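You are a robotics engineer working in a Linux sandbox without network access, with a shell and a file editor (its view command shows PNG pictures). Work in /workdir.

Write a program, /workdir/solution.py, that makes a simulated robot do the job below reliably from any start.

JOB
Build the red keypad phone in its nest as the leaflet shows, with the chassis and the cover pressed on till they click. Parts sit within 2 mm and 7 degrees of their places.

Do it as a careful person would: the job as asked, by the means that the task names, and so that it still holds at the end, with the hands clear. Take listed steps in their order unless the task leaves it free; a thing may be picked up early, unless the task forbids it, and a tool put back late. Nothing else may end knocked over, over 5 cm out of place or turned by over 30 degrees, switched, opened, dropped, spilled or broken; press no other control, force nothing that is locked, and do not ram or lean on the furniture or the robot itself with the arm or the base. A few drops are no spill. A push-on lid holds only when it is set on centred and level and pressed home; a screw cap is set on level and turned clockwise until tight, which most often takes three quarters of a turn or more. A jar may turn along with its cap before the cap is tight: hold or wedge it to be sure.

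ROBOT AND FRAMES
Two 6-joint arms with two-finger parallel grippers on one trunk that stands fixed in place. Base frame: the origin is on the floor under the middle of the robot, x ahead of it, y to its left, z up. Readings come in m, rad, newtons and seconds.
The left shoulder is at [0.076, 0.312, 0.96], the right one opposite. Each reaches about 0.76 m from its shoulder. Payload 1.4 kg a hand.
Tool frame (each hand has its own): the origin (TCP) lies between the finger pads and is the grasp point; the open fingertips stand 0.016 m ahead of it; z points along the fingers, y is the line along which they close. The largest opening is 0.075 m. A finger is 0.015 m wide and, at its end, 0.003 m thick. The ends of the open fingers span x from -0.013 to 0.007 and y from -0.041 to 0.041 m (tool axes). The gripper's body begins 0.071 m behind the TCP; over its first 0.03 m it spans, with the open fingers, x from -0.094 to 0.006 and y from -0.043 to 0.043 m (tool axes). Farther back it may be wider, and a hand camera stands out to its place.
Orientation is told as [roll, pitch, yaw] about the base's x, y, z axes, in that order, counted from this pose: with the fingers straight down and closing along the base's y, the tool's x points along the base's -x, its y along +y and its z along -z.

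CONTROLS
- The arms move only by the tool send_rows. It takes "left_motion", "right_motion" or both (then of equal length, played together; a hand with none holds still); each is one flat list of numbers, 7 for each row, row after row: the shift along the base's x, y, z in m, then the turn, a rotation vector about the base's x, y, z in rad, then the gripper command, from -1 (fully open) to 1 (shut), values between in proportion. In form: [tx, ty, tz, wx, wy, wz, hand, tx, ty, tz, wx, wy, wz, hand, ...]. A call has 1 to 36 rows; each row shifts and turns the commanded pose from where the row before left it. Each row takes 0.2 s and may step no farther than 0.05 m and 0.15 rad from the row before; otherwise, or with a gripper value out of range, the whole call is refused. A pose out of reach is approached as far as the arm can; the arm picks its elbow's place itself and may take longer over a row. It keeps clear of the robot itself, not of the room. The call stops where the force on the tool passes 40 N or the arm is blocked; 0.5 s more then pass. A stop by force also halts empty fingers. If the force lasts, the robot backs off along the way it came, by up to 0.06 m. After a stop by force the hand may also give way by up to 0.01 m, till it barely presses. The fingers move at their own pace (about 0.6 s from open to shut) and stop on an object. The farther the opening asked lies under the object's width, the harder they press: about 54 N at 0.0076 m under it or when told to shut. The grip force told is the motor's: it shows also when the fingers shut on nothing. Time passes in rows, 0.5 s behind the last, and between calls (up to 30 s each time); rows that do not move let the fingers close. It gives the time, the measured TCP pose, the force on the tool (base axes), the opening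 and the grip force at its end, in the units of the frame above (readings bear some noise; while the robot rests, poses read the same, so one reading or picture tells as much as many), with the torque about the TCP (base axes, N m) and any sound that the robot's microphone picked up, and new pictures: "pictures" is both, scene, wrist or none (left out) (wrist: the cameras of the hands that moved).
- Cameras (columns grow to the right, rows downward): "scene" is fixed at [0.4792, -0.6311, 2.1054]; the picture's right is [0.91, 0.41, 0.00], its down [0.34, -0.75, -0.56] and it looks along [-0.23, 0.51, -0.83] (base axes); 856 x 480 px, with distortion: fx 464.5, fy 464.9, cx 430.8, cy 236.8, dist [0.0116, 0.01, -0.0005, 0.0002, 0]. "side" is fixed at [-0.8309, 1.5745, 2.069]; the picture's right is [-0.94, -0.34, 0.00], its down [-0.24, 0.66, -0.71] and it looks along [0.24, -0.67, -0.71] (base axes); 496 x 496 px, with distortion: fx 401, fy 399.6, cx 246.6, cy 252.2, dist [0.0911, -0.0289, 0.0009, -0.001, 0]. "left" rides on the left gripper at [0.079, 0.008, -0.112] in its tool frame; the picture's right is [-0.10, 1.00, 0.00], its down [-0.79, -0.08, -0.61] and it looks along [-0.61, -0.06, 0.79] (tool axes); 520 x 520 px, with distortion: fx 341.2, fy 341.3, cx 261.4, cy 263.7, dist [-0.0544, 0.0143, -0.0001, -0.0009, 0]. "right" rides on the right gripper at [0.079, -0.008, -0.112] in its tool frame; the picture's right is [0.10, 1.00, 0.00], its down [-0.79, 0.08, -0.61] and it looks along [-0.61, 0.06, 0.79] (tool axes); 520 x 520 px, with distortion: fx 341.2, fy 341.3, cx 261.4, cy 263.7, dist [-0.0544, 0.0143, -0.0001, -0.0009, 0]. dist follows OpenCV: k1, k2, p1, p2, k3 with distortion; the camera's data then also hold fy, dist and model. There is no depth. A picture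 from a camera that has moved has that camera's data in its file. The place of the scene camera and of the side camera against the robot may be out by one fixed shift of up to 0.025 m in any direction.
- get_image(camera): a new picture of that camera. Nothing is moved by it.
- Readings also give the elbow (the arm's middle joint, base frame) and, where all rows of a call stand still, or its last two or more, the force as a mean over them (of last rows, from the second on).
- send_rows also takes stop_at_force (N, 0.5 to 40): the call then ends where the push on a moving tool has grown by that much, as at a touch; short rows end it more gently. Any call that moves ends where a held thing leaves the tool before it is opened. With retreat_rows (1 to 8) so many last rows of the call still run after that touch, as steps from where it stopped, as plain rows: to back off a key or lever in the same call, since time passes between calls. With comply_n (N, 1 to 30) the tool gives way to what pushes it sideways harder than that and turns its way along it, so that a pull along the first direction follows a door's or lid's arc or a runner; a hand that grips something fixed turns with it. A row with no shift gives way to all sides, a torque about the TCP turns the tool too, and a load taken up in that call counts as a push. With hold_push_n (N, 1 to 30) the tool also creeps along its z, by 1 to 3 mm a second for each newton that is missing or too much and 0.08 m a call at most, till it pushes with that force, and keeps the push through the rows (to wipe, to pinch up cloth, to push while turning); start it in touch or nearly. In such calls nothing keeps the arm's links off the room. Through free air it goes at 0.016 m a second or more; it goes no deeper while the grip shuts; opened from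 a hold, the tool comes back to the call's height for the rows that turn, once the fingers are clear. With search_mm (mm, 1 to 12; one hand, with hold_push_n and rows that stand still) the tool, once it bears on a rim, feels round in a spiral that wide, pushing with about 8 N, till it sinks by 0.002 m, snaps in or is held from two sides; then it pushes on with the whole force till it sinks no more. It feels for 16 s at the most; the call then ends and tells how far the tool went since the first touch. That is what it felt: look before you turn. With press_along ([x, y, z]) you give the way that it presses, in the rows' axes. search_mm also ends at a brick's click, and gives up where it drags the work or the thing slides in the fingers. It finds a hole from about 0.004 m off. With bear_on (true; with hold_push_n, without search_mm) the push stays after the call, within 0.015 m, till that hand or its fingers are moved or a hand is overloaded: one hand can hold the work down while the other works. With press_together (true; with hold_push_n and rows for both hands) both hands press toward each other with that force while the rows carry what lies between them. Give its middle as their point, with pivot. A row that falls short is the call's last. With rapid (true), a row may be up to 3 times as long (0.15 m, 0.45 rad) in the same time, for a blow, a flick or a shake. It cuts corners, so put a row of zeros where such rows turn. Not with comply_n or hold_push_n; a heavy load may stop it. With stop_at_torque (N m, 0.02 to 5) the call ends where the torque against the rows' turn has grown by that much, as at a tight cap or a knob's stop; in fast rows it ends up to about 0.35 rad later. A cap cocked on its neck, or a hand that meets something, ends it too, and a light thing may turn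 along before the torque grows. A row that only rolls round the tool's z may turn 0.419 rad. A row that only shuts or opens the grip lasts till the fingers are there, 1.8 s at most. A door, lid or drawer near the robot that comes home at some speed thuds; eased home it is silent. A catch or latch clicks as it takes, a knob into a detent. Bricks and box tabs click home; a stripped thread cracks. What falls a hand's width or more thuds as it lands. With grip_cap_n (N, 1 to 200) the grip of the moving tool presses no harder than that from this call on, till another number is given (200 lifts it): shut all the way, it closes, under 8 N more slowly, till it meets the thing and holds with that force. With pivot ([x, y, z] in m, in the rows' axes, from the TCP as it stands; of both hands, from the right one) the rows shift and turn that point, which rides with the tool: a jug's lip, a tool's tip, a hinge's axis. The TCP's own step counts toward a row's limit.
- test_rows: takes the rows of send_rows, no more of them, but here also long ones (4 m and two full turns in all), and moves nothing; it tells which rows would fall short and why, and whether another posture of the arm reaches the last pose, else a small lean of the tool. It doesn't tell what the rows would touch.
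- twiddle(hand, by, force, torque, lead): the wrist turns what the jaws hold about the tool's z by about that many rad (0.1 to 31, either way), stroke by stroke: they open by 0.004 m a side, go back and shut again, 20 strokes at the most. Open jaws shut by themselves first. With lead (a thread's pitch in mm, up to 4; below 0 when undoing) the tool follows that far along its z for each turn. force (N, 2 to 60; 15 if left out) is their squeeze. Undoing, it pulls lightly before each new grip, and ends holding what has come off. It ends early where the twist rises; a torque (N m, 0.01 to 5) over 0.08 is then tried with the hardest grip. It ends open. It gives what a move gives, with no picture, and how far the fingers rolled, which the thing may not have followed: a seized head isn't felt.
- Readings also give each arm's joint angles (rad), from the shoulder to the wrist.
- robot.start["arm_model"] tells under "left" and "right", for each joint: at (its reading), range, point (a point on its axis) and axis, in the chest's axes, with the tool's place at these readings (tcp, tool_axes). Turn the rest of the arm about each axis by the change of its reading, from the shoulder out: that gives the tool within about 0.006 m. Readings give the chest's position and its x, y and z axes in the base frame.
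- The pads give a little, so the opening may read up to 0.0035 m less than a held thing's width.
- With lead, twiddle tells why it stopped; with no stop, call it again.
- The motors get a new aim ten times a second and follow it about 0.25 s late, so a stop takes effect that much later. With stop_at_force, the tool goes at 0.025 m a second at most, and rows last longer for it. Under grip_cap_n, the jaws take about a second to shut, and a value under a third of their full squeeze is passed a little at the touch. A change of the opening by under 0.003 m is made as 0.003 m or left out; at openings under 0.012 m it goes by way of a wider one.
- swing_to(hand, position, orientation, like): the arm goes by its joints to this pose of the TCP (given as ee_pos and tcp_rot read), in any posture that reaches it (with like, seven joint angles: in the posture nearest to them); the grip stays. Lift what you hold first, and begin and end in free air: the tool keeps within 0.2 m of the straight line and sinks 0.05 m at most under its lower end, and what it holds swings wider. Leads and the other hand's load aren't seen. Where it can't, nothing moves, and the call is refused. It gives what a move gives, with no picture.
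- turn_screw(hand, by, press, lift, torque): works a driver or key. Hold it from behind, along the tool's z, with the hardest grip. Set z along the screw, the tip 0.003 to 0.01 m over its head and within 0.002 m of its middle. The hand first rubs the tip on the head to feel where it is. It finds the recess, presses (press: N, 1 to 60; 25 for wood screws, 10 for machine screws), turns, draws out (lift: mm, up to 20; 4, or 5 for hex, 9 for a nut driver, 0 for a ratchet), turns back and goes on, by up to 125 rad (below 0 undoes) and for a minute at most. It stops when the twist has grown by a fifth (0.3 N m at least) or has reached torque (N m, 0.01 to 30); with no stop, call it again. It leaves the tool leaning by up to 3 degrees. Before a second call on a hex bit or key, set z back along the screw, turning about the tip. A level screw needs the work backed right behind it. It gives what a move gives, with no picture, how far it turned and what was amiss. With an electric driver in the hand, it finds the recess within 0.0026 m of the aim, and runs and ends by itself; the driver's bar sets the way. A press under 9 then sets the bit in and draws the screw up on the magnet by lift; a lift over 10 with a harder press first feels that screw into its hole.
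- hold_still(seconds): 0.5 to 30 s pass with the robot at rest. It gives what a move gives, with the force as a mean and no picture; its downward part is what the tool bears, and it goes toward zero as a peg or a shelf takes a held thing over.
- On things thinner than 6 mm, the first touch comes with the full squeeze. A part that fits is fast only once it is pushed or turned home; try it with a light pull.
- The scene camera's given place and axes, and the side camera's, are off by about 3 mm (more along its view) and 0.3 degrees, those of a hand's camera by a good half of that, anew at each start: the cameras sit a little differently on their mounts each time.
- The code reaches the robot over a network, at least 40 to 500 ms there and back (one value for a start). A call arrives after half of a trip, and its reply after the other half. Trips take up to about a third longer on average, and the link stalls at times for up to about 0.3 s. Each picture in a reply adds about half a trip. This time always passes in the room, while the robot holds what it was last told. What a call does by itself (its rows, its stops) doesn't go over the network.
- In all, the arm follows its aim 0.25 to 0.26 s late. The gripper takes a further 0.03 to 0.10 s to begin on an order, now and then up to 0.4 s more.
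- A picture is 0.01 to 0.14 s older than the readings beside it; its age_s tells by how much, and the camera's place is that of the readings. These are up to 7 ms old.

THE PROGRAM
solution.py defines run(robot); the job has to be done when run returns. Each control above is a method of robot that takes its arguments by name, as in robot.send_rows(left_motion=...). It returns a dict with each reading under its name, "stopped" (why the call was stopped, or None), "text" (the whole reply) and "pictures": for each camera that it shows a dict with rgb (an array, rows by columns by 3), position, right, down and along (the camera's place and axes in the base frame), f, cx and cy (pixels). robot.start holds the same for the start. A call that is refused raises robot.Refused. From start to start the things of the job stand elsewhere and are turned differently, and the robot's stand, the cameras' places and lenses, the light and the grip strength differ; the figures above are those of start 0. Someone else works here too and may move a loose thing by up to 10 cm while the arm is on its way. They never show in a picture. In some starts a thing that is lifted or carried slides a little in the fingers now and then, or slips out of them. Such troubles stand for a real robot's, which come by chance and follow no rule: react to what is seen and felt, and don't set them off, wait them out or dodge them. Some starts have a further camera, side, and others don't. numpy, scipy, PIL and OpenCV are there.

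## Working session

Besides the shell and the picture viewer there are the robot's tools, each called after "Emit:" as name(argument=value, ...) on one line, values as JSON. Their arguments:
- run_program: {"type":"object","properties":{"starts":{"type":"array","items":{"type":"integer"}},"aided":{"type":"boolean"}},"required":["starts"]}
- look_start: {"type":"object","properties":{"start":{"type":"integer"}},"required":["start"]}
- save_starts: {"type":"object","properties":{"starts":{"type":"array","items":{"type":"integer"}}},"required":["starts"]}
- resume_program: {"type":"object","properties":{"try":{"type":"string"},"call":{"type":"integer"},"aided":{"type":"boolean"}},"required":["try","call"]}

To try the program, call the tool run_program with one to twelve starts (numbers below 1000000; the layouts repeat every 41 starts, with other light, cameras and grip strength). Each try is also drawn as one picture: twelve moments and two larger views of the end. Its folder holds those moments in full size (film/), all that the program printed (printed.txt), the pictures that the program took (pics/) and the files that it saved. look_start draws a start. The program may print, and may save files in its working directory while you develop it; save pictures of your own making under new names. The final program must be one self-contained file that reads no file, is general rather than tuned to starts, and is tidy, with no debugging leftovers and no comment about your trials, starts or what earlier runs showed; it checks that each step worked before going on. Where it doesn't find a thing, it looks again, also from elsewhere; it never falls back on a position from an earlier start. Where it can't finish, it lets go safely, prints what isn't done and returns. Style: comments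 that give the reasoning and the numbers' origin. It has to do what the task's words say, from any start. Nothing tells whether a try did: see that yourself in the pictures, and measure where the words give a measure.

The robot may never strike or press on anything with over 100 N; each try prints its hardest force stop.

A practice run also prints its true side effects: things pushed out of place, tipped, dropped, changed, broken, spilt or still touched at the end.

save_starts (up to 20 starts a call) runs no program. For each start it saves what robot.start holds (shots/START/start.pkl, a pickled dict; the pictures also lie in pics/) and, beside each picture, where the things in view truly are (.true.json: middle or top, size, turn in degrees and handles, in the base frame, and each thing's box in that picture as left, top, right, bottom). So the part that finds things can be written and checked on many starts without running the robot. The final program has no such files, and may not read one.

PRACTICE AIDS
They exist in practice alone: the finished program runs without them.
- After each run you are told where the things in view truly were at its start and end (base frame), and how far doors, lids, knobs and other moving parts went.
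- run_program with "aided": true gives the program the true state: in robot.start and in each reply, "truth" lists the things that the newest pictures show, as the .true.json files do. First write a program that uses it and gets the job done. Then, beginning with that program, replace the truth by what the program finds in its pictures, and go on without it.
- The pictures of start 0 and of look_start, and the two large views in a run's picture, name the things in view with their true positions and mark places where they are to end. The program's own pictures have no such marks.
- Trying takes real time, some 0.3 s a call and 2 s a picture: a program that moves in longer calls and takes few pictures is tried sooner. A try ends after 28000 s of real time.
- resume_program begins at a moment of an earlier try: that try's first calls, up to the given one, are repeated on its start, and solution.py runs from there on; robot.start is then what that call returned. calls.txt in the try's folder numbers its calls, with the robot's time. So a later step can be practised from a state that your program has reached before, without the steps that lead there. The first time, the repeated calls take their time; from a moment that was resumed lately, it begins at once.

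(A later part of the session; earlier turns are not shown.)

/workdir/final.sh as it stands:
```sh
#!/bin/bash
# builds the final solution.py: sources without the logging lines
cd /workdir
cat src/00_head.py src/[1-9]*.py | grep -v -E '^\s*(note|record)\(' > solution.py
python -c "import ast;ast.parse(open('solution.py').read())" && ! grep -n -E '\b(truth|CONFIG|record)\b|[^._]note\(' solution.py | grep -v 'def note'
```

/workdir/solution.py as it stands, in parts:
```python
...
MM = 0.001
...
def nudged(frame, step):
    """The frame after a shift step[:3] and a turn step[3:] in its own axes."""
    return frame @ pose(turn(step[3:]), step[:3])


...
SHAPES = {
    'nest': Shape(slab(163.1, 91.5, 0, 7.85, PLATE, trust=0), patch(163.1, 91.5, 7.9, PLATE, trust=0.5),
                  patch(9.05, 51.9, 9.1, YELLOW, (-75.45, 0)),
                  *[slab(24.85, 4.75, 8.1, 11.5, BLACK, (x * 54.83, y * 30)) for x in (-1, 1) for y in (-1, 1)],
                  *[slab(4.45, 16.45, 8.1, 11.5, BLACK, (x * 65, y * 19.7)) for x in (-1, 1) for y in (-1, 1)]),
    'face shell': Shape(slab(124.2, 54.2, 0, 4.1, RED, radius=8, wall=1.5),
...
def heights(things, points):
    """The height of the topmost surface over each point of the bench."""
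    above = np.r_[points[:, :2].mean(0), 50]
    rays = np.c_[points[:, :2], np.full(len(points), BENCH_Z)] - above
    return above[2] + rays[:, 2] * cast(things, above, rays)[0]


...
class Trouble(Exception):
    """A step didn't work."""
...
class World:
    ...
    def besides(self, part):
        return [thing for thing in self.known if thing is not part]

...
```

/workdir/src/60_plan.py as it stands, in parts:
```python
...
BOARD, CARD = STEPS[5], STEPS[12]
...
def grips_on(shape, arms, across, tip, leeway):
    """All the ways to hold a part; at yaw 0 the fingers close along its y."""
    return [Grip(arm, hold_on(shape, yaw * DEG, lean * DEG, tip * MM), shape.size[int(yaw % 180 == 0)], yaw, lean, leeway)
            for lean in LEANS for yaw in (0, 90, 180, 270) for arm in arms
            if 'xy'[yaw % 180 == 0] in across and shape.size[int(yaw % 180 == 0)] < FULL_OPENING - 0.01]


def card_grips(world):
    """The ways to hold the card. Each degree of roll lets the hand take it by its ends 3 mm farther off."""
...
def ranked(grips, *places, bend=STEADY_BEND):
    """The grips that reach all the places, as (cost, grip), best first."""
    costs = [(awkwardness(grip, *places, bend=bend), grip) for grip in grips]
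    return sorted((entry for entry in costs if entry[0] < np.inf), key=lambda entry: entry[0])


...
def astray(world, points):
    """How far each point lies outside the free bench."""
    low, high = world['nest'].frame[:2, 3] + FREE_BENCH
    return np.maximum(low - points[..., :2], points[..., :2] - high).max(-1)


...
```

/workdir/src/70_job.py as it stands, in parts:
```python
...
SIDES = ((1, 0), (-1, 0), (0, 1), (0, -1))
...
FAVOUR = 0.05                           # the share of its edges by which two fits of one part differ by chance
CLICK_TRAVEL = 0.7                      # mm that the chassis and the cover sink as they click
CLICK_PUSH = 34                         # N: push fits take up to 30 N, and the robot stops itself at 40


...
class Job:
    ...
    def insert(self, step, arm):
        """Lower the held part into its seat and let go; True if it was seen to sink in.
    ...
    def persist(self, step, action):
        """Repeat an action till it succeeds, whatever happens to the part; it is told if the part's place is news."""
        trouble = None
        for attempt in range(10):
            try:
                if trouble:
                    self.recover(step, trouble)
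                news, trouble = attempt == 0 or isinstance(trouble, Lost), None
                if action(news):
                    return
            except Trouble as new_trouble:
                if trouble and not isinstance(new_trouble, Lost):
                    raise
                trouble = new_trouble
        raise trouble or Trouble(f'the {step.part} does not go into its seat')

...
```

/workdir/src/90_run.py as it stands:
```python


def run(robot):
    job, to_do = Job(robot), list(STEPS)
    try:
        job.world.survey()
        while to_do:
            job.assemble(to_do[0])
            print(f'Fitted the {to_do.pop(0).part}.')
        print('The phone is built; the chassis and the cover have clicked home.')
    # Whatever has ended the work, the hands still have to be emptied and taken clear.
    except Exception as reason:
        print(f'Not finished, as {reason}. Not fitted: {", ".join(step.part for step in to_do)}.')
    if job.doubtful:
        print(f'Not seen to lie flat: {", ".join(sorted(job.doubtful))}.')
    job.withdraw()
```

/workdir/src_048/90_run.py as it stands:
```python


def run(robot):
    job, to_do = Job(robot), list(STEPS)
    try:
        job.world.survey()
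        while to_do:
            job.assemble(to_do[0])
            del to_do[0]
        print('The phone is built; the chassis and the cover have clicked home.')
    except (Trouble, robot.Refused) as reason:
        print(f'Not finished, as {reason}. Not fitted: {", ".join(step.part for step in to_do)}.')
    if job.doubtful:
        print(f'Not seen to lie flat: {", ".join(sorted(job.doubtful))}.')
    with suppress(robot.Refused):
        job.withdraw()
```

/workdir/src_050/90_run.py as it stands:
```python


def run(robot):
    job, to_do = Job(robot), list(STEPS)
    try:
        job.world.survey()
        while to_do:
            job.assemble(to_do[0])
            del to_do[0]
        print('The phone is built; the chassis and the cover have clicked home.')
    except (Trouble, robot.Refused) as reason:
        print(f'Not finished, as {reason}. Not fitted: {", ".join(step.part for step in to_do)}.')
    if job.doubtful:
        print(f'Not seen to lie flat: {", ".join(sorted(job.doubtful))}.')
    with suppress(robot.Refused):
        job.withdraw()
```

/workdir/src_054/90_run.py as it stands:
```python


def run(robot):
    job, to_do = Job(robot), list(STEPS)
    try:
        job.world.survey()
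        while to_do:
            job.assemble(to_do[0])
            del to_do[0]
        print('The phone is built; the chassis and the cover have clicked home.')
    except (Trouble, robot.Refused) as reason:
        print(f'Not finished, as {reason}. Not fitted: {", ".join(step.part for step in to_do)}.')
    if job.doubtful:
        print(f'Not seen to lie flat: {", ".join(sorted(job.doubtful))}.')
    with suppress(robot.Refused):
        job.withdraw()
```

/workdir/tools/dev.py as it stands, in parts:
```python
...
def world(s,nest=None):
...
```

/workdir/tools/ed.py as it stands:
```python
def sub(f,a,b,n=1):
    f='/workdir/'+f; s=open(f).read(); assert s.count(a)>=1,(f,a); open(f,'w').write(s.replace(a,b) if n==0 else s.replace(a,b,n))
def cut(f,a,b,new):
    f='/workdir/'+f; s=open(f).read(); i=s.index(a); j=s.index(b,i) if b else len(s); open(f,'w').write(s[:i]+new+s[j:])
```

```bash
cd /workdir && cat > /tmp/e.py <<'EOF'
from ed import *
sub('src/90_run.py', """            print(f'Fitted the {to_do.pop(0).part}.')
""", """            print(f'Fitted the {to_do[0].part}.')
            del to_do[0]
""")
EOF
PYTHONPATH=tools:$PYTHONPATH python /tmp/e.py; ./final.sh; awk 'length>130{print FILENAME": "FNR": "length": "$0}' solution.py; grep -n -i -E "start [0-9]|trial|earlier run|debug|TODO|layout|experiment" solution.py; grep -n "slant = \|off = \|unsure\|def note" solution.py | head -20; sed -n 1,30p solution.py
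```

```text
solution.py: 1379: 132:     grips = card_grips(world) if step is CARD else grips_on(SHAPES[step.part], world.arms.values(), step.across, step.tip, (1, 1.6))
solution.py: 1508: 131:         blocked = np.maximum(heights(world.besides(part), points) - points[:, 2] - MM, 0.5 * astray(world, points)).clip(0, 6 * MM)
solution.py: 1778: 136:         ways = [seat] + [nudged(seat, np.r_[1.3 * MM * np.array(side), wall / 2, np.arcsin(wall / size[::-1] * [side[1], -side[0]]), 0])
solution.py: 1827: 132:         for other, (yaw, lean) in product(world.arms.values(), ((0, 20), (180, -20), (25, -25), (-25, -25), (40, -25), (-40, -25))):
1119:        trials = []
1124:            trials += [(score, place, arm, view) for score, place in found]
1126:        for _, place, arm, view in sorted(trials, key=lambda trial: -trial[0])[:2 if first else 6]:
1781:        trials, slack = [], np.interp(size.max(), [0.02, 0.12], [0.3, 0.8])
1786:            trials.append((np.mean([edges.agreement(part, 0.6)[0] for edges in found] or 0) + favour * (number == 0), part.place))
1787:        share, place = max(trials, key=lambda trial: trial[0])
466:            off = np.concatenate([step_between(thing.expected, thing.place) for thing in free])
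553:    off = seen - wanted
812:    def note(self, reply):
935:        off = self.hand.place[:3, 3] - target[:3, 3]
1615:            height, lying, unsure = arm.hand.place[2, 3], part.place, part.doubt / UNITS
1623:            if unsure[2] > 0.5 and not thin:
1624:                doubt = np.maximum(doubt, unsure)
1628:            off = step_between(inverse(grip.hold), held) / UNITS
1629:            slant = abs(in_jaws(grip, step_between(lying, part.place))[3]) * grip.width / MM if thin else 0
1639:            part.put(lying, np.maximum(unsure, (1, 1, 0.1, 0.1, 0.1, 3)), part.host)
"""Build the red keypad phone in its nest.

The arms are soft and their readings are millimetres and degrees out, while the parts have some
0.6 mm of play. So all places come from the hands' cameras: the edges of block models of the parts
are fitted to each picture, which tells where the hand is against the mat or the nest, how the part
lies in the fingers, and afterwards whether it lies flat in its seat.
"""
from collections import namedtuple
from contextlib import suppress
from itertools import product

import cv2
import numpy as np
from scipy.optimize import linprog
from scipy.spatial.transform import Rotation

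MM = 0.001
DEG = np.pi / 180
UNITS = np.repeat([MM, DEG], 3)


# ---------------------------------------------------------------- geometry

def turn(vector):
    return Rotation.from_rotvec(vector).as_matrix()


def turn_of(matrix):
    return Rotation.from_matrix(matrix).as_rotvec()
```

```bash
cd /workdir && grep -rn "'clock'" dev/*.py build.sh | head -5; cat > /tmp/e.py <<'EOF'
from ed import *
sub('src/70_job.py', """        for attempt in range(10):
            try:
""", """        for attempt in range(10):
            if self.arm.reply['clock'] > PATIENCE:
                raise Trouble('the job has taken too long')
            try:
""")
sub('src/70_job.py', """CLICK_PUSH = 34 """, """PATIENCE = 4200                         # s: the job takes about half an hour; past twice that, retries have stopped helping
CLICK_PUSH = 34 """)
sub('src/70_job.py', """CLICK_TRAVEL = 0.7                      # mm that the chassis and the cover sink as they click
PATIENCE = 4200                         # s: the job takes about half an hour; past twice that, retries have stopped helping
""", """PATIENCE = 4200                         # s: 15 steps of 2 minutes each, and as much again and more for retries
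CLICK_TRAVEL = 0.7                      # mm that the chassis and the cover sink as they click
""")
sub('src/60_plan.py', """    grips = card_grips(world) if step is CARD else grips_on(SHAPES[step.part], world.arms.values(), step.across, step.tip, (1, 1.6))
    return [grip for _, grip in ranked(grips, seat)]
""", """    grips = grips_on(SHAPES[step.part], world.arms.values(), step.across, step.tip, (1, 1.6))
    return [grip for _, grip in ranked(card_grips(world) if step is CARD else grips, seat)]
""")
sub('src/60_plan.py', """        blocked = np.maximum(heights(world.besides(part), points) - points[:, 2] - MM, 0.5 * astray(world, points)).clip(0, 6 * MM)
""", """        in_the_way = heights(world.besides(part), points) - points[:, 2] - MM
        blocked = np.maximum(in_the_way, 0.5 * astray(world, points)).clip(0, 6 * MM)
""")
sub('src/70_job.py', """        ways = [seat] + [nudged(seat, np.r_[1.3 * MM * np.array(side), wall / 2, np.arcsin(wall / size[::-1] * [side[1], -side[0]]), 0])
                         for side in SIDES]
""", """        ways = [seat] + [nudged(seat, np.r_[1.3 * MM * x, 1.3 * MM * y, wall / 2, np.arcsin(wall / size[::-1] * [y, -x]), 0])
                         for x, y in SIDES]
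""")
sub('src/70_job.py', """        for other, (yaw, lean) in product(world.arms.values(), ((0, 20), (180, -20), (25, -25), (-25, -25), (40, -25), (-40, -25))):
""", """        stances = (0, 20), (180, -20), (25, -25), (-25, -25), (40, -25), (-40, -25)
        for other, (yaw, lean) in product(world.arms.values(), stances):
""")
EOF
PYTHONPATH=tools:$PYTHONPATH python /tmp/e.py; ./final.sh; python tools/names.py solution.py; grep -n -B2 -A3 "^PATIENCE" solution.py; python - <<'EOF'
import pickle,glob
f=glob.glob('/workdir/shots/*/start.pkl')[0]
s=pickle.load(open(f,'rb')); print([k for k in s])
import sys; sys.path.insert(0,'/workdir')
import solution
print(solution.PATIENCE)
EOF
```

```text
dev/exp1.py:36:            t0 = DEV['clock']; trial('swing', lambda: swing(-5), (0, 0, 5)); print(DEV['clock'] - t0)
dev/exp17.py:19:            z, lying, t0, m = arm.hand.place[2, 3], part.place, DEV['clock'], arm.miss(goal())
dev/exp17.py:21:            out = [part.name[:4], grip.yaw, grip.lean, 'cap', cap, short, 'bend', arm.joints[2], m, 'rise', (arm.hand.place[2, 3] - z) / MM, 'open', (arm.opening - grip.width) / MM, arm.reply[arm.side + '_grip_force'], 'dt', DEV['clock'] - t0, truth(part)]
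dev/exp2.py:8:    def show(name, a): print(name, f"{DEV['clock']:.0f}"); print(np.array(a).T, flush=True)
dev/exp3.py:7:        LOG.append(dict(side=a.side, tag=tag, c=a.solve(f), q=a.solve(a.read), J=a.forward(a.solve(a.read))[1], qr=np.array(o[a.side + '_joint angles'])[JOINTS], t=o['clock'], read=a.read, aim=f))
unused globals ['GOLD', 'run']
unused methods []
long lines 0 >120: 32
1548-PECKS = 6
1549-FAVOUR = 0.05                           # the share of its edges by which two fits of one part differ by chance
1550:PATIENCE = 4200                         # s: 15 steps of 2 minutes each, and as much again and more for retries
1551-CLICK_TRAVEL = 0.7                      # mm that the chassis and the cover sink as they click
1552-CLICK_PUSH = 34                         # N: push fits take up to 30 N, and the robot stops itself at 40
1553-
['stopped', 'text', 'clock', 'left_ee_pos', 'left_tcp_rot', 'left_force', 'left_torque', 'left_opening', 'left_grip_force', 'left_joint angles', 'left_elbow', 'right_ee_pos', 'right_tcp_rot', 'right_force', 'right_torque', 'right_opening', 'right_grip_force', 'right_joint angles', 'right_elbow', 'chest position', 'chest axes', 'pictures', 'arm_model']
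4200
```

```bash
cd /workdir && cp solution.py final_A.py && cp -r src src_A
```

```text
(no output)
```

Emit:
run_program(starts=[300,303,306,309,312,315,318,321,324,327,330,333])

```text
start 300: the program ran to its end; ended at 1619 s after 837 calls; force stops 0; side effects: none; picture: runs/057_start300/film.png
truly, at the start (base frame, m): face shell middle [0.302, 0.17, 0.755], turned -98.0 degrees; earpiece middle [0.535, 0.18, 0.752], turned -98.0 degrees; display middle [0.47, 0.189, 0.752], turned -98.0 degrees; keypad middle [0.458, 0.106, 0.752], turned -98.0 degrees; microphone middle [0.524, 0.097, 0.752], turned -98.0 degrees; main board middle [0.387, 0.158, 0.751], turned -98.0 degrees; camera middle [0.537, -0.158, 0.753], turned -87.0 degrees; torch lamp middle [0.54, -0.202, 0.753], turned -87.0 degrees; loudspeaker middle [0.476, -0.285, 0.753], turned -87.0 degrees; vibration motor middle [0.542, -0.246, 0.753], turned -87.0 degrees; small battery middle [0.47, -0.171, 0.753], turned -87.0 degrees; aerial middle [0.473, -0.233, 0.753], turned -87.0 degrees; test card middle [0.544, -0.29, 0.75], turned -87.0 degrees; chassis middle [0.405, -0.385, 0.746], turned -173.0 degrees; battery cover middle [0.299, -0.098, 0.746], turned 54.0 degrees; thumb nut middle [0.319, 0.452, 0.747], turned -90.0 degrees
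truly, at the end (base frame, m): face shell middle [0.434, -0.04, 0.753], turned -90.0 degrees; display middle [0.435, -0.017, 0.752], turned -90.0 degrees; keypad middle [0.434, -0.064, 0.752], turned -90.0 degrees; main board middle [0.435, -0.04, 0.756], turned -90.0 degrees; small battery middle [0.434, -0.068, 0.762], turned -91.0 degrees; chassis middle [0.434, -0.04, 0.758], turned -90.0 degrees; battery cover middle [0.434, -0.04, 0.763], turned -90.0 degrees; thumb nut middle [0.319, 0.394, 0.747], turned -90.0 degrees; thumb nut middle [0.319, 0.452, 0.747], turned -90.0 degrees; stop sleeve middle [0.389, 0.404, 0.752], turned -90.0 degrees; thumb nut middle [0.319, 0.51, 0.747], turned -90.0 degrees; stop sleeve middle [0.389, 0.456, 0.752], turned -90.0 degrees; stop sleeve middle [0.389, 0.508, 0.752], turned -90.0 degrees; thumb nut middle [0.319, 0.568, 0.747], turned -90.0 degrees; stop sleeve middle [0.389, 0.56, 0.752], turned -90.0 degrees; blue parts mat middle [0.421, -0.23, 0.745], turned -87.0 degrees
Fitted the face shell.
Fitted the microphone.
Fitted the earpiece.
Fitted the keypad.
Fitted the display.
Fitted the main board.
Fitted the chassis.
Fitted the vibration motor.
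Fitted the torch lamp.
Fitted the camera.
Fitted the aerial.
Fitted the loudspeaker.
Fitted the test card.
Fitted the small battery.
Fitted the battery cover.
The phone is built; the chassis and the cover have clicked home.

start 303: the program ran to its end; ended at 1631 s after 791 calls; force stops 0; side effects: none; picture: runs/057_start303/film.png
truly, at the start (base frame, m): face shell middle [0.318, 0.322, 0.755], turned -100.0 degrees; display middle [0.487, 0.334, 0.752], turned -100.0 degrees; keypad middle [0.473, 0.252, 0.752], turned -100.0 degrees; main board middle [0.403, 0.307, 0.751], turned -100.0 degrees; camera middle [0.54, -0.121, 0.753], turned -86.0 degrees; torch lamp middle [0.543, -0.165, 0.753], turned -86.0 degrees; loudspeaker middle [0.48, -0.249, 0.753], turned -86.0 degrees; vibration motor middle [0.546, -0.209, 0.753], turned -86.0 degrees; small battery middle [0.473, -0.135, 0.753], turned -86.0 degrees; aerial middle [0.477, -0.197, 0.753], turned -86.0 degrees; test card middle [0.549, -0.253, 0.75], turned -86.0 degrees; chassis middle [0.289, -0.131, 0.749], turned 110.0 degrees; battery cover middle [0.306, -0.264, 0.747], turned -147.0 degrees; blue parts mat middle [0.425, 0.303, 0.745], turned -100.0 degrees; blue parts mat middle [0.425, -0.195, 0.745], turned -86.0 degrees; thumb nut middle [0.319, 0.494, 0.747], turned -90.0 degrees
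truly, at the end (base frame, m): face shell middle [0.434, 0.06, 0.753], turned -90.0 degrees; display middle [0.434, 0.083, 0.752], turned -90.0 degrees; keypad middle [0.434, 0.036, 0.752], turned -90.0 degrees; main board middle [0.434, 0.06, 0.756], turned -90.0 degrees; small battery middle [0.435, 0.032, 0.762], turned -90.0 degrees; chassis middle [0.434, 0.06, 0.758], turned -90.0 degrees; battery cover middle [0.434, 0.06, 0.763], turned -90.0 degrees; thumb nut middle [0.319, 0.494, 0.747], turned -90.0 degrees; stop sleeve middle [0.389, 0.504, 0.752], turned -90.0 degrees; thumb nut middle [0.319, 0.552, 0.747], turned -90.0 degrees; blue parts mat middle [0.425, 0.303, 0.745], turned -100.0 degrees; stop sleeve middle [0.389, 0.556, 0.752], turned -90.0 degrees; thumb nut middle [0.319, 0.61, 0.747], turned -90.0 degrees; stop sleeve middle [0.389, 0.608, 0.752], turned -90.0 degrees; blue parts mat middle [0.425, -0.195, 0.745], turned -86.0 degrees; thumb nut middle [0.319, 0.668, 0.747], turned -90.0 degrees
Fitted the face shell.
Fitted the microphone.
Fitted the earpiece.
Fitted the keypad.
Fitted the display.
Fitted the main board.
Fitted the chassis.
Fitted the vibration motor.
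Fitted the torch lamp.
Fitted the camera.
Fitted the aerial.
Fitted the loudspeaker.
Fitted the test card.
Fitted the small battery.
Fitted the battery cover.
The phone is built; the chassis and the cover have clicked home.

start 306: the program ran to its end; ended at 1367 s after 678 calls; force stops 0; side effects: none; picture: runs/057_start306/film.png
truly, at the start (base frame, m): face shell middle [0.316, 0.217, 0.755], turned -93.0 degrees; earpiece middle [0.548, 0.246, 0.752], turned -93.0 degrees; display middle [0.482, 0.25, 0.752], turned -93.0 degrees; keypad middle [0.477, 0.166, 0.752], turned -93.0 degrees; microphone middle [0.543, 0.162, 0.752], turned -93.0 degrees; main board middle [0.402, 0.212, 0.751], turned -93.0 degrees; camera middle [0.546, -0.189, 0.753], turned -98.0 degrees; torch lamp middle [0.54, -0.232, 0.753], turned -98.0 degrees; loudspeaker middle [0.461, -0.302, 0.753], turned -98.0 degrees; vibration motor middle [0.534, -0.276, 0.753], turned -98.0 degrees; small battery middle [0.477, -0.189, 0.753], turned -98.0 degrees; aerial middle [0.469, -0.25, 0.753], turned -98.0 degrees; test card middle [0.528, -0.319, 0.75], turned -98.0 degrees; chassis middle [0.448, -0.396, 0.746], turned -9.0 degrees; battery cover middle [0.294, -0.036, 0.744], turned 162.0 degrees; stop sleeve middle [0.389, 0.456, 0.752], turned -90.0 degrees
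truly, at the end (base frame, m): face shell middle [0.434, -0.04, 0.753], turned -90.0 degrees; earpiece middle [0.435, 0.013, 0.752], turned -90.0 degrees; display middle [0.434, -0.017, 0.752], turned -90.0 degrees; keypad middle [0.434, -0.064, 0.752], turned -90.0 degrees; main board middle [0.435, -0.04, 0.756], turned -90.0 degrees; camera middle [0.427, 0.01, 0.762], turned -90.0 degrees; loudspeaker middle [0.435, -0.007, 0.762], turned -90.0 degrees; small battery middle [0.434, -0.068, 0.762], turned -90.0 degrees; aerial middle [0.434, -0.094, 0.762], turned -90.0 degrees; test card middle [0.435, -0.038, 0.762], turned -90.0 degrees; chassis middle [0.434, -0.04, 0.758], turned -90.0 degrees; battery cover middle [0.434, -0.04, 0.763], turned -90.0 degrees; thumb nut middle [0.319, 0.394, 0.747], turned -90.0 degrees; thumb nut middle [0.319, 0.452, 0.747], turned -90.0 degrees; stop sleeve middle [0.389, 0.404, 0.752], turned -90.0 degrees; thumb nut middle [0.319, 0.51, 0.747], turned -90.0 degrees
Fitted the face shell.
Fitted the microphone.
Fitted the earpiece.
Fitted the keypad.
Fitted the display.
Fitted the main board.
Fitted the chassis.
Fitted the vibration motor.
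Fitted the torch lamp.
Fitted the camera.
Fitted the aerial.
Fitted the loudspeaker.
Fitted the test card.
Fitted the small battery.
Fitted the battery cover.
The phone is built; the chassis and the cover have clicked home.

start 309: the program ran to its end; ended at 941 s after 3533 calls; force stops 0; side effects: none; picture: runs/057_start309/film.png
truly, at the start (base frame, m): face shell middle [0.236, 0.202, 0.755], turned -95.0 degrees; earpiece middle [0.469, 0.222, 0.752], turned -95.0 degrees; display middle [0.403, 0.228, 0.752], turned -95.0 degrees; keypad middle [0.395, 0.145, 0.752], turned -95.0 degrees; microphone middle [0.461, 0.139, 0.752], turned -95.0 degrees; main board middle [0.322, 0.194, 0.751], turned -95.0 degrees; camera middle [0.496, -0.159, 0.753], turned -88.0 degrees; torch lamp middle [0.498, -0.203, 0.753], turned -88.0 degrees; loudspeaker middle [0.434, -0.286, 0.753], turned -88.0 degrees; vibration motor middle [0.5, -0.247, 0.753], turned -88.0 degrees; small battery middle [0.429, -0.172, 0.753], turned -88.0 degrees; test card middle [0.502, -0.291, 0.75], turned -88.0 degrees; chassis middle [0.189, -0.112, 0.746], turned 90.0 degrees; battery cover middle [0.265, -0.274, 0.747], turned 17.0 degrees; blue parts mat middle [0.343, 0.192, 0.745], turned -95.0 degrees; thumb nut middle [0.269, 0.394, 0.747], turned -90.0 degrees
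truly, at the end (base frame, m): face shell middle [0.384, -0.04, 0.753], turned -90.0 degrees; earpiece middle [0.384, 0.013, 0.752], turned -90.0 degrees; display middle [0.385, -0.016, 0.752], turned -90.0 degrees; keypad middle [0.384, -0.064, 0.752], turned -90.0 degrees; microphone middle [0.384, -0.094, 0.752], turned -90.0 degrees; main board middle [0.384, -0.04, 0.756], turned -90.0 degrees; camera middle [0.496, -0.159, 0.753], turned -88.0 degrees; torch lamp middle [0.498, -0.203, 0.753], turned -88.0 degrees; loudspeaker middle [0.434, -0.286, 0.753], turned -88.0 degrees; small battery middle [0.429, -0.172, 0.753], turned -88.0 degrees; aerial middle [0.431, -0.234, 0.753], turned -88.0 degrees; test card middle [0.502, -0.291, 0.75], turned -88.0 degrees; chassis middle [0.189, -0.112, 0.746], turned 90.0 degrees; battery cover middle [0.265, -0.274, 0.747], turned 17.0 degrees; blue parts mat middle [0.379, -0.231, 0.745], turned -88.0 degrees; thumb nut middle [0.269, 0.394, 0.747], turned -90.0 degrees
Trying the face shell again, as the left mat is not where it was.
Fitted the face shell.
Fitted the microphone.
Fitted the earpiece.
Fitted the keypad.
Fitted the display.
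Fitted the main board.
Trying the chassis again, as no hand reaches the chassis.
Trying the chassis again, as no hand reaches the chassis.
Trying the chassis again, as no hand reaches the chassis.
Trying the chassis again, as no hand reaches the chassis.
Trying the chassis again, as no hand reaches the chassis.
Trying the chassis again, as no hand reaches the chassis.
Trying the chassis again, as no hand reaches the chassis.
Trying the chassis again, as no hand reaches the chassis.
Trying the chassis again, as no hand reaches the chassis.
Not finished, as no hand reaches the chassis. Not fitted: chassis, vibration motor, torch lamp, camera, aerial, loudspeaker, test card, small battery, battery cover.

start 312: the program ran to its end; ended at 1564 s after 883 calls; force stops 0; side effects: none; picture: runs/057_start312/film.png
truly, at the start (base frame, m): face shell middle [0.317, 0.188, 0.755], turned -88.0 degrees; earpiece middle [0.546, 0.236, 0.752], turned -88.0 degrees; display middle [0.48, 0.234, 0.752], turned -88.0 degrees; keypad middle [0.482, 0.15, 0.752], turned -88.0 degrees; microphone middle [0.548, 0.152, 0.752], turned -88.0 degrees; main board middle [0.403, 0.19, 0.751], turned -88.0 degrees; camera middle [0.534, -0.192, 0.753], turned -90.0 degrees; torch lamp middle [0.534, -0.236, 0.753], turned -90.0 degrees; loudspeaker middle [0.466, -0.316, 0.753], turned -90.0 degrees; vibration motor middle [0.534, -0.28, 0.753], turned -90.0 degrees; small battery middle [0.466, -0.202, 0.753], turned -90.0 degrees; aerial middle [0.466, -0.264, 0.753], turned -90.0 degrees; test card middle [0.534, -0.324, 0.75], turned -90.0 degrees; chassis middle [0.538, -0.399, 0.746], turned -163.0 degrees; battery cover middle [0.29, -0.076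, 0.744], turned -65.0 degrees; thumb nut middle [0.319, 0.452, 0.747], turned -90.0 degrees
truly, at the end (base frame, m): face shell middle [0.434, -0.04, 0.753], turned -90.0 degrees; earpiece middle [0.434, 0.013, 0.752], turned -90.0 degrees; display middle [0.434, -0.017, 0.752], turned -90.0 degrees; keypad middle [0.434, -0.064, 0.752], turned -90.0 degrees; main board middle [0.434, -0.041, 0.756], turned -90.0 degrees; small battery middle [0.434, -0.068, 0.762], turned -90.0 degrees; aerial middle [0.434, -0.094, 0.762], turned -91.0 degrees; chassis middle [0.434, -0.04, 0.758], turned -90.0 degrees; battery cover middle [0.434, -0.04, 0.763], turned -90.0 degrees; thumb nut middle [0.319, 0.394, 0.747], turned -90.0 degrees; thumb nut middle [0.319, 0.452, 0.747], turned -90.0 degrees; thumb nut middle [0.319, 0.51, 0.747], turned -90.0 degrees; stop sleeve middle [0.389, 0.404, 0.752], turned -90.0 degrees; stop sleeve middle [0.389, 0.456, 0.752], turned -90.0 degrees; stop sleeve middle [0.389, 0.508, 0.752], turned -90.0 degrees; thumb nut middle [0.319, 0.568, 0.747], turned -90.0 degrees
Fitted the face shell.
Fitted the microphone.
Fitted the earpiece.
Fitted the keypad.
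Fitted the display.
Fitted the main board.
Fitted the chassis.
Fitted the vibration motor.
Fitted the torch lamp.
Fitted the camera.
Fitted the aerial.
Fitted the loudspeaker.
Fitted the test card.
Fitted the small battery.
Fitted the battery cover.
The phone is built; the chassis and the cover have clicked home.

start 315: the program ran to its end; ended at 1820 s after 931 calls; force stops 0; side effects: none; picture: runs/057_start315/film.png
truly, at the start (base frame, m): face shell middle [0.305, 0.215, 0.755], turned -96.0 degrees; earpiece middle [0.538, 0.233, 0.752], turned -96.0 degrees; display middle [0.473, 0.24, 0.752], turned -96.0 degrees; keypad middle [0.464, 0.156, 0.752], turned -96.0 degrees; microphone middle [0.53, 0.15, 0.752], turned -96.0 degrees; main board middle [0.391, 0.206, 0.751], turned -96.0 degrees; camera middle [0.608, -0.167, 0.753], turned -101.0 degrees; torch lamp middle [0.6, -0.21, 0.753], turned -101.0 degrees; loudspeaker middle [0.518, -0.276, 0.753], turned -101.0 degrees; vibration motor middle [0.592, -0.253, 0.753], turned -101.0 degrees; small battery middle [0.54, -0.164, 0.753], turned -101.0 degrees; aerial middle [0.528, -0.225, 0.753], turned -101.0 degrees; test card middle [0.584, -0.296, 0.75], turned -101.0 degrees; chassis middle [0.34, -0.162, 0.749], turned 92.0 degrees; battery cover middle [0.434, -0.297, 0.747], turned -125.0 degrees; blue parts mat middle [0.413, 0.204, 0.745], turned -96.0 degrees
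truly, at the end (base frame, m): face shell middle [0.434, 0.01, 0.753], turned -90.0 degrees; display middle [0.435, 0.033, 0.752], turned -90.0 degrees; keypad middle [0.435, -0.015, 0.752], turned -90.0 degrees; main board middle [0.435, 0.009, 0.756], turned -90.0 degrees; small battery middle [0.435, -0.018, 0.762], turned -90.0 degrees; chassis middle [0.434, 0.01, 0.758], turned -90.0 degrees; battery cover middle [0.434, 0.01, 0.763], turned -90.0 degrees; thumb nut middle [0.319, 0.444, 0.747], turned -90.0 degrees; thumb nut middle [0.319, 0.502, 0.747], turned -90.0 degrees; stop sleeve middle [0.389, 0.454, 0.752], turned -90.0 degrees; stop sleeve middle [0.389, 0.506, 0.752], turned -90.0 degrees; thumb nut middle [0.319, 0.56, 0.747], turned -90.0 degrees; stop sleeve middle [0.389, 0.558, 0.752], turned -90.0 degrees; blue parts mat middle [0.413, 0.204, 0.745], turned -96.0 degrees; thumb nut middle [0.319, 0.618, 0.747], turned -90.0 degrees; stop sleeve middle [0.389, 0.61, 0.752], turned -90.0 degrees
Fitted the face shell.
Fitted the microphone.
Fitted the earpiece.
Fitted the keypad.
Fitted the display.
Fitted the main board.
Fitted the chassis.
Fitted the vibration motor.
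Fitted the torch lamp.
Fitted the camera.
Fitted the aerial.
Fitted the loudspeaker.
Fitted the test card.
Fitted the small battery.
Fitted the battery cover.
The phone is built; the chassis and the cover have clicked home.

start 318: the program ran to its end; ended at 2119 s after 1051 calls; force stops 0; side effects: none; picture: runs/057_start318/film.png
truly, at the start (base frame, m): face shell middle [0.321, 0.376, 0.755], turned -113.0 degrees; display middle [0.489, 0.351, 0.752], turned -113.0 degrees; keypad middle [0.456, 0.274, 0.752], turned -113.0 degrees; microphone middle [0.517, 0.248, 0.752], turned -113.0 degrees; main board middle [0.401, 0.342, 0.751], turned -113.0 degrees; torch lamp middle [0.527, -0.111, 0.753], turned -92.0 degrees; loudspeaker middle [0.457, -0.189, 0.753], turned -92.0 degrees; vibration motor middle [0.526, -0.155, 0.753], turned -92.0 degrees; small battery middle [0.46, -0.075, 0.753], turned -92.0 degrees; aerial middle [0.458, -0.137, 0.753], turned -92.0 degrees; test card middle [0.525, -0.199, 0.75], turned -92.0 degrees; chassis middle [0.321, 0.093, 0.746], turned 178.0 degrees; battery cover middle [0.295, -0.202, 0.747], turned 11.0 degrees; blue parts mat middle [0.421, 0.334, 0.745], turned -113.0 degrees; blue parts mat middle [0.407, -0.13, 0.745], turned -92.0 degrees
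truly, at the end (base frame, m): face shell middle [0.434, 0.111, 0.753], turned -90.0 degrees; display middle [0.435, 0.134, 0.752], turned -90.0 degrees; keypad middle [0.435, 0.087, 0.752], turned -90.0 degrees; main board middle [0.434, 0.111, 0.756], turned -90.0 degrees; small battery middle [0.434, 0.083, 0.762], turned -90.0 degrees; chassis middle [0.434, 0.111, 0.758], turned -90.0 degrees; battery cover middle [0.434, 0.111, 0.763], turned -90.0 degrees; blue parts mat middle [0.421, 0.334, 0.745], turned -113.0 degrees; thumb nut middle [0.319, 0.544, 0.747], turned -90.0 degrees; stop sleeve middle [0.389, 0.554, 0.752], turned -90.0 degrees; thumb nut middle [0.319, 0.602, 0.747], turned -90.0 degrees; stop sleeve middle [0.389, 0.606, 0.752], turned -90.0 degrees; thumb nut middle [0.319, 0.66, 0.747], turned -90.0 degrees; stop sleeve middle [0.389, 0.658, 0.752], turned -90.0 degrees; blue parts mat middle [0.406, -0.13, 0.745], turned -92.0 degrees; thumb nut middle [0.319, 0.718, 0.747], turned -90.0 degrees
Fitted the face shell.
Fitted the microphone.
Fitted the earpiece.
Fitted the keypad.
Fitted the display.
Fitted the main board.
Fitted the chassis.
Fitted the vibration motor.
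Fitted the torch lamp.
Fitted the camera.
Fitted the aerial.
Fitted the loudspeaker.
Fitted the test card.
Fitted the small battery.
Fitted the battery cover.
The phone is built; the chassis and the cover have clicked home.

start 321: the program ran to its end; ended at 1610 s after 903 calls; force stops 0; side effects: none; picture: runs/057_start321/film.png
truly, at the start (base frame, m): face shell middle [0.261, 0.24, 0.755], turned -96.0 degrees; earpiece middle [0.494, 0.258, 0.752], turned -96.0 degrees; display middle [0.428, 0.265, 0.752], turned -96.0 degrees; keypad middle [0.42, 0.181, 0.752], turned -96.0 degrees; microphone middle [0.485, 0.174, 0.752], turned -96.0 degrees; main board middle [0.346, 0.231, 0.751], turned -96.0 degrees; camera middle [0.475, -0.131, 0.753], turned -88.0 degrees; torch lamp middle [0.476, -0.175, 0.753], turned -88.0 degrees; loudspeaker middle [0.411, -0.257, 0.753], turned -88.0 degrees; vibration motor middle [0.478, -0.219, 0.753], turned -88.0 degrees; small battery middle [0.408, -0.143, 0.753], turned -88.0 degrees; aerial middle [0.409, -0.205, 0.753], turned -88.0 degrees; test card middle [0.479, -0.263, 0.75], turned -88.0 degrees; chassis middle [0.371, -0.333, 0.747], turned 151.0 degrees; battery cover middle [0.186, -0.063, 0.746], turned -84.0 degrees; blue parts mat middle [0.368, 0.229, 0.745], turned -96.0 degrees
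truly, at the end (base frame, m): face shell middle [0.384, 0.01, 0.753], turned -90.0 degrees; display middle [0.384, 0.033, 0.752], turned -90.0 degrees; keypad middle [0.384, -0.015, 0.752], turned -90.0 degrees; main board middle [0.384, 0.009, 0.756], turned -89.0 degrees; camera middle [0.376, 0.06, 0.762], turned -88.0 degrees; loudspeaker middle [0.384, 0.042, 0.762], turned -89.0 degrees; vibration motor middle [0.384, 0.027, 0.762], turned -90.0 degrees; small battery middle [0.385, -0.018, 0.762], turned -90.0 degrees; aerial middle [0.385, -0.044, 0.762], turned -90.0 degrees; test card middle [0.384, 0.012, 0.762], turned -89.0 degrees; chassis middle [0.384, 0.01, 0.758], turned -89.0 degrees; battery cover middle [0.186, -0.063, 0.746], turned -84.0 degrees; thumb nut middle [0.269, 0.444, 0.747], turned -90.0 degrees; stop sleeve middle [0.339, 0.454, 0.752], turned -90.0 degrees; thumb nut middle [0.269, 0.502, 0.747], turned -90.0 degrees; stop sleeve middle [0.339, 0.506, 0.752], turned -90.0 degrees
Fitted the face shell.
Fitted the microphone.
Fitted the earpiece.
Fitted the keypad.
Fitted the display.
Fitted the main board.
Fitted the chassis.
Fitted the vibration motor.
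Fitted the torch lamp.
Fitted the camera.
Fitted the aerial.
Fitted the loudspeaker.
Fitted the test card.
Fitted the small battery.
Trying the battery cover again, as no hand reaches the battery cover.
Trying the battery cover again, as no hand reaches the battery cover.
Trying the battery cover again, as no hand reaches the battery cover.
Trying the battery cover again, as no hand reaches the battery cover.
Trying the battery cover again, as no hand reaches the battery cover.
Trying the battery cover again, as no hand reaches the battery cover.
Trying the battery cover again, as no hand reaches the battery cover.
Trying the battery cover again, as no hand reaches the battery cover.
Not finished, as no hand reaches the battery cover. Not fitted: battery cover.

start 324: the program ran to its end; ended at 883 s after 545 calls; force stops 0; side effects: none; picture: runs/057_start324/film.png
truly, at the start (base frame, m): face shell middle [0.334, 0.16, 0.755], turned -89.0 degrees; earpiece middle [0.563, 0.208, 0.752], turned -89.0 degrees; display middle [0.497, 0.206, 0.752], turned -89.0 degrees; keypad middle [0.499, 0.122, 0.752], turned -89.0 degrees; microphone middle [0.565, 0.124, 0.752], turned -89.0 degrees; main board middle [0.42, 0.162, 0.751], turned -89.0 degrees; camera middle [0.598, -0.275, 0.753], turned -85.0 degrees; loudspeaker middle [0.541, -0.404, 0.753], turned -85.0 degrees; vibration motor middle [0.605, -0.363, 0.753], turned -85.0 degrees; small battery middle [0.531, -0.291, 0.753], turned -85.0 degrees; aerial middle [0.536, -0.353, 0.753], turned -85.0 degrees; test card middle [0.609, -0.406, 0.75], turned -85.0 degrees; chassis middle [0.396, -0.298, 0.749], turned -38.0 degrees; battery cover middle [0.588, -0.16, 0.744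], turned 116.0 degrees; thumb nut middle [0.369, 0.402, 0.747], turned -90.0 degrees; thumb nut middle [0.369, 0.46, 0.747], turned -90.0 degrees
truly, at the end (base frame, m): face shell middle [0.484, -0.09, 0.753], turned -90.0 degrees; earpiece middle [0.475, -0.018, 0.764], turned -139.0 degrees; display middle [0.434, 0.031, 0.762], turned -140.0 degrees; keypad middle [0.371, -0.023, 0.762], turned -140.0 degrees; microphone middle [0.418, -0.086, 0.758], turned -149.0 degrees; main board middle [0.353, 0.063, 0.757], turned -139.0 degrees; camera middle [0.598, -0.275, 0.753], turned -85.0 degrees; torch lamp middle [0.602, -0.319, 0.753], turned -85.0 degrees; loudspeaker middle [0.541, -0.404, 0.753], turned -85.0 degrees; vibration motor middle [0.605, -0.363, 0.753], turned -85.0 degrees; small battery middle [0.531, -0.291, 0.753], turned -85.0 degrees; aerial middle [0.536, -0.353, 0.753], turned -85.0 degrees; test card middle [0.609, -0.406, 0.75], turned -85.0 degrees; chassis middle [0.396, -0.298, 0.749], turned -38.0 degrees; battery cover middle [0.588, -0.16, 0.744], turned 116.0 degrees; thumb nut middle [0.369, 0.402, 0.747], turned -90.0 degrees
Fitted the face shell.
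Trying the microphone again, as the fingers get no hold on the microphone.
Trying the microphone again, as the fingers get no hold on the microphone.
Trying the microphone again, as the nest is not where it was.
Trying the microphone again, as the nest is not where it was.
Trying the microphone again, as the fingers get no hold on the microphone.
Trying the microphone again, as the fingers get no hold on the microphone.
Trying the microphone again, as the nest is not where it was.
Trying the microphone again, as the nest is not where it was.
Not finished, as the microphone is not where it was. Not fitted: microphone, earpiece, keypad, display, main board, chassis, vibration motor, torch lamp, camera, aerial, loudspeaker, test card, small battery, battery cover.

start 327: the program ran to its end; ended at 749 s after 409 calls; force stops 0; side effects: none; picture: runs/057_start327/film.png
truly, at the start (base frame, m): face shell middle [0.315, 0.2, 0.755], turned -97.0 degrees; earpiece middle [0.548, 0.215, 0.752], turned -97.0 degrees; display middle [0.483, 0.223, 0.752], turned -97.0 degrees; keypad middle [0.473, 0.14, 0.752], turned -97.0 degrees; microphone middle [0.539, 0.132, 0.752], turned -97.0 degrees; main board middle [0.4, 0.19, 0.751], turned -97.0 degrees; camera middle [0.529, -0.178, 0.753], turned -86.0 degrees; torch lamp middle [0.533, -0.222, 0.753], turned -86.0 degrees; loudspeaker middle [0.471, -0.307, 0.753], turned -86.0 degrees; vibration motor middle [0.536, -0.266, 0.753], turned -86.0 degrees; small battery middle [0.462, -0.193, 0.753], turned -86.0 degrees; aerial middle [0.467, -0.255, 0.753], turned -86.0 degrees; test card middle [0.539, -0.31, 0.75], turned -86.0 degrees; chassis middle [0.29, -0.113, 0.747], turned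 80.0 degrees; battery cover middle [0.384, -0.378, 0.746], turned 162.0 degrees; thumb nut middle [0.319, 0.452, 0.747], turned -90.0 degrees
truly, at the end (base frame, m): face shell middle [0.434, -0.04, 0.753], turned -90.0 degrees; display middle [0.434, -0.017, 0.752], turned -90.0 degrees; keypad middle [0.433, -0.064, 0.752], turned -90.0 degrees; microphone middle [0.433, -0.095, 0.752], turned -90.0 degrees; main board middle [0.434, -0.041, 0.756], turned -90.0 degrees; camera middle [0.529, -0.178, 0.753], turned -86.0 degrees; loudspeaker middle [0.471, -0.307, 0.753], turned -86.0 degrees; vibration motor middle [0.536, -0.266, 0.753], turned -86.0 degrees; small battery middle [0.462, -0.193, 0.753], turned -86.0 degrees; aerial middle [0.467, -0.255, 0.753], turned -86.0 degrees; test card middle [0.539, -0.31, 0.75], turned -86.0 degrees; chassis middle [0.29, -0.113, 0.747], turned 80.0 degrees; battery cover middle [0.384, -0.378, 0.746], turned 162.0 degrees; thumb nut middle [0.319, 0.394, 0.747], turned -90.0 degrees; thumb nut middle [0.319, 0.452, 0.747], turned -90.0 degrees; thumb nut middle [0.319, 0.51, 0.747], turned -90.0 degrees
Fitted the face shell.
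Fitted the microphone.
Fitted the earpiece.
Fitted the keypad.
Fitted the display.
Trying the main board again, as the nest is not where it was.
Trying the main board again, as the nest is not where it was.
Trying the main board again, as the nest is not where it was.
Trying the main board again, as the nest is not where it was.
Trying the main board again, as the nest is not where it was.
Trying the main board again, as the nest is not where it was.
Trying the main board again, as the nest is not where it was.
Trying the main board again, as the nest is not where it was.
Trying the main board again, as the nest is not where it was.
Not finished, as the nest is not where it was. Not fitted: main board, chassis, vibration motor, torch lamp, camera, aerial, loudspeaker, test card, small battery, battery cover.

start 330: the program ran to its end; ended at 1538 s after 940 calls; force stops 0; side effects: none; picture: runs/057_start330/film.png
truly, at the start (base frame, m): face shell middle [0.28, 0.214, 0.755], turned -95.0 degrees; earpiece middle [0.513, 0.235, 0.752], turned -95.0 degrees; display middle [0.447, 0.241, 0.752], turned -95.0 degrees; keypad middle [0.44, 0.158, 0.752], turned -95.0 degrees; microphone middle [0.506, 0.152, 0.752], turned -95.0 degrees; main board middle [0.366, 0.206, 0.751], turned -95.0 degrees; camera middle [0.488, -0.126, 0.753], turned -97.0 degrees; torch lamp middle [0.483, -0.17, 0.753], turned -97.0 degrees; loudspeaker middle [0.406, -0.241, 0.753], turned -97.0 degrees; vibration motor middle [0.478, -0.213, 0.753], turned -97.0 degrees; small battery middle [0.42, -0.128, 0.753], turned -97.0 degrees; aerial middle [0.412, -0.189, 0.753], turned -97.0 degrees; test card middle [0.473, -0.257, 0.75], turned -97.0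 degrees; chassis middle [0.245, -0.129, 0.749], turned -83.0 degrees; battery cover middle [0.599, -0.301, 0.744], turned 19.0 degrees; blue parts mat middle [0.361, -0.177, 0.745], turned -97.0 degrees
truly, at the end (base frame, m): face shell middle [0.384, 0.01, 0.753], turned -90.0 degrees; display middle [0.384, 0.033, 0.752], turned -90.0 degrees; keypad middle [0.385, -0.015, 0.752], turned -90.0 degrees; main board middle [0.384, 0.01, 0.756], turned -90.0 degrees; small battery middle [0.384, -0.018, 0.762], turned -90.0 degrees; chassis middle [0.384, 0.01, 0.758], turned -90.0 degrees; battery cover middle [0.384, 0.01, 0.763], turned -90.0 degrees; thumb nut middle [0.269, 0.444, 0.747], turned -90.0 degrees; stop sleeve middle [0.339, 0.454, 0.752], turned -90.0 degrees; thumb nut middle [0.269, 0.502, 0.747], turned -90.0 degrees; stop sleeve middle [0.339, 0.506, 0.752], turned -90.0 degrees; thumb nut middle [0.269, 0.56, 0.747], turned -90.0 degrees; stop sleeve middle [0.339, 0.558, 0.752], turned -90.0 degrees; blue parts mat middle [0.379, 0.215, 0.745], turned -93.0 degrees; stop sleeve middle [0.339, 0.61, 0.752], turned -90.0 degrees; thumb nut middle [0.269, 0.618, 0.747], turned -90.0 degrees
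Fitted the face shell.
Fitted the microphone.
Fitted the earpiece.
Fitted the keypad.
Trying the display again, as the display is not where it was.
Fitted the display.
Fitted the main board.
Fitted the chassis.
Fitted the vibration motor.
Fitted the torch lamp.
Fitted the camera.
Fitted the aerial.
Fitted the loudspeaker.
Fitted the test card.
Fitted the small battery.
Fitted the battery cover.
The phone is built; the chassis and the cover have clicked home.

start 333: the program ran to its end; ended at 1437 s after 666 calls; force stops 0; side effects: none; picture: runs/057_start333/film.png
truly, at the start (base frame, m): face shell middle [0.245, 0.265, 0.755], turned -110.0 degrees; earpiece middle [0.475, 0.224, 0.752], turned -110.0 degrees; display middle [0.413, 0.247, 0.752], turned -110.0 degrees; keypad middle [0.384, 0.168, 0.752], turned -110.0 degrees; microphone middle [0.446, 0.145, 0.752], turned -110.0 degrees; main board middle [0.325, 0.235, 0.751], turned -110.0 degrees; camera middle [0.484, -0.142, 0.753], turned -90.0 degrees; torch lamp middle [0.484, -0.186, 0.753], turned -90.0 degrees; loudspeaker middle [0.416, -0.266, 0.753], turned -90.0 degrees; vibration motor middle [0.484, -0.23, 0.753], turned -90.0 degrees; small battery middle [0.416, -0.152, 0.753], turned -90.0 degrees; aerial middle [0.416, -0.214, 0.753], turned -90.0 degrees; test card middle [0.484, -0.274, 0.75], turned -90.0 degrees; chassis middle [0.254, -0.054, 0.746], turned 22.0 degrees; battery cover middle [0.457, -0.353, 0.744], turned 160.0 degrees; thumb nut middle [0.269, 0.444, 0.747], turned -90.0 degrees
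truly, at the end (base frame, m): face shell middle [0.384, 0.01, 0.753], turned -90.0 degrees; display middle [0.385, 0.033, 0.752], turned -90.0 degrees; keypad middle [0.385, -0.015, 0.752], turned -90.0 degrees; main board middle [0.385, 0.009, 0.756], turned -90.0 degrees; small battery middle [0.385, -0.018, 0.762], turned -90.0 degrees; chassis middle [0.384, 0.01, 0.758], turned -90.0 degrees; battery cover middle [0.384, 0.01, 0.763], turned -90.0 degrees; thumb nut middle [0.269, 0.444, 0.747], turned -90.0 degrees; stop sleeve middle [0.339, 0.454, 0.752], turned -90.0 degrees; thumb nut middle [0.269, 0.502, 0.747], turned -90.0 degrees; stop sleeve middle [0.339, 0.506, 0.752], turned -90.0 degrees; thumb nut middle [0.269, 0.56, 0.747], turned -90.0 degrees; stop sleeve middle [0.339, 0.558, 0.752], turned -90.0 degrees; blue parts mat middle [0.346, 0.227, 0.745], turned -110.0 degrees; stop sleeve middle [0.339, 0.61, 0.752], turned -90.0 degrees; thumb nut middle [0.269, 0.618, 0.747], turned -90.0 degrees
Fitted the face shell.
Fitted the microphone.
Fitted the earpiece.
Fitted the keypad.
Fitted the display.
Fitted the main board.
Fitted the chassis.
Fitted the vibration motor.
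Fitted the torch lamp.
Fitted the camera.
Fitted the aerial.
Fitted the loudspeaker.
Fitted the test card.
Fitted the small battery.
Fitted the battery cover.
The phone is built; the chassis and the cover have clicked home.
```

```bash
cd /workdir && for s in 309 321 324 327; do echo == $s; ls runs/057_start$s | head; ls runs/057_start$s/pics | wc -l; tail -5 runs/057_start$s/calls.txt | cut -c1-220; done; cat tools/lib.py; cat build.sh; ls dev
```

```text
== 309
calls.txt
film
film.png
pics
printed.txt
solution.py
172
3529 940.9 s test_rows
3530 940.9 s test_rows
3531 941.0 s test_rows
3532 941.1 s test_rows
3533 941.2 s test_rows
== 321
calls.txt
film
film.png
pics
printed.txt
solution.py
354
899 1565.2 s send_rows
900 1576.0 s send_rows
901 1589.2 s send_rows
902 1599.4 s send_rows
903 1610.0 s send_rows
== 324
calls.txt
film
film.png
pics
printed.txt
solution.py
114
541 867.9 s send_rows
542 871.2 s send_rows
543 872.5 s test_rows
544 877.4 s send_rows
545 883.0 s send_rows
== 327
calls.txt
film
film.png
pics
printed.txt
solution.py
198
405 734.1 s send_rows
406 735.5 s send_rows
407 739.6 s send_rows
408 740.9 s send_rows
409 749.1 s send_rows
import pickle,sys,glob,json,time; sys.path.insert(0,'/workdir/tools')
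for f in sorted(glob.glob('/workdir/src/[1-8]*.py')): exec(compile(open(f).read(),f,'exec'))
np.set_printoptions(precision=2,suppress=True,linewidth=200)
def note(*a): pass
def record(*a): pass
def truths(s):
    T={}
    for f in glob.glob(f'/workdir/shots/{s%41}/pics/*.true.json'):
        for t in json.load(open(f))['things']: T[t['name']]=t
    return T
def draw(v,e,sc=2,crop=None):
    im=cv2.resize(v.rgb[...,::-1],None,fx=sc,fy=sc,interpolation=cv2.INTER_CUBIC)
    if e is not None:
        u=v.pixels(e.in_camera()); r=e.misses()
        for a,b,w,t in zip(u,r,e.weight,e.trust):
            c=(0,255,0) if abs(b)<1 and w>.25*t else ((255,0,255) if w>.25*t else (255,255,0))
            cv2.circle(im,tuple((((a+.5)*sc-.5)*8).astype(int)),4+sc*2,c,-1,cv2.LINE_AA,3)
    if crop: im=im[crop[1]*sc:crop[3]*sc,crop[0]*sc:crop[2]*sc]
    return np.ascontiguousarray(im[::-1,::-1])
def sheet(name,ims,n):
    ims=list(ims)
    while len(ims)%n: ims.append(ims[0]*0)
    cv2.imwrite('/workdir/view/'+name,np.vstack([np.hstack(ims[i:i+n]) for i in range(0,len(ims),n)]))
def replies(run):
    out=[]
    with open(glob.glob(f'/workdir/runs/{run}*')[0]+'/replies.pkl','rb') as f:
        while True:
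            try: out.append(pickle.load(f))
            except EOFError: return out
class Fake:
    def __init__(s,st): s.start=st
def fresh(run): return World(Fake(pickle.load(open(glob.glob(f'/workdir/runs/{run}*')[0]+'/start.pkl','rb'))))
_h={}; exec(open('/workdir/dev/hooks.py').read().replace('np.set_printoptions','#'),{**globals()},_h); load_state=_h['load_state']
def look_at(run,n,W=None):
    W=W or fresh(run); L=pickle.load(open(glob.glob(f'/workdir/runs/{run}*')[0]+f'/looks/{n:03d}.pkl','rb')); load_state(W,L['state'])
    arm=W.arms[L['side']]; pic=dict(L['pic']); pic['rgb']=cv2.imdecode(pic['rgb'],1)
    v=View(pic,arm.camera,L['opening']); v.cast=arm.cast; v.read=L['read']
    return W,arm,v,L
def truth(part): return ''
#!/bin/bash
# usage: build.sh "<python dict args>" [runner]
cd /workdir
{ cat src/[1-8]*.py; echo; echo "CONFIG = dict($1)"; cat dev/hooks.py; cat dev/${2:-run1}.py; } > solution.py
python -c "import ast;ast.parse(open('solution.py').read())"
exp1.py
exp10.py
exp11.py
exp12.py
exp13.py
exp14.py
exp15.py
exp16.py
exp17.py
exp18.py
exp19.py
exp2.py
exp20.py
exp21.py
exp3.py
exp4.py
exp5.py
exp6.py
exp7.py
exp8.py
exp9.py
hooks.py
photo.py
photo2.py
run1.py
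stir.py
```

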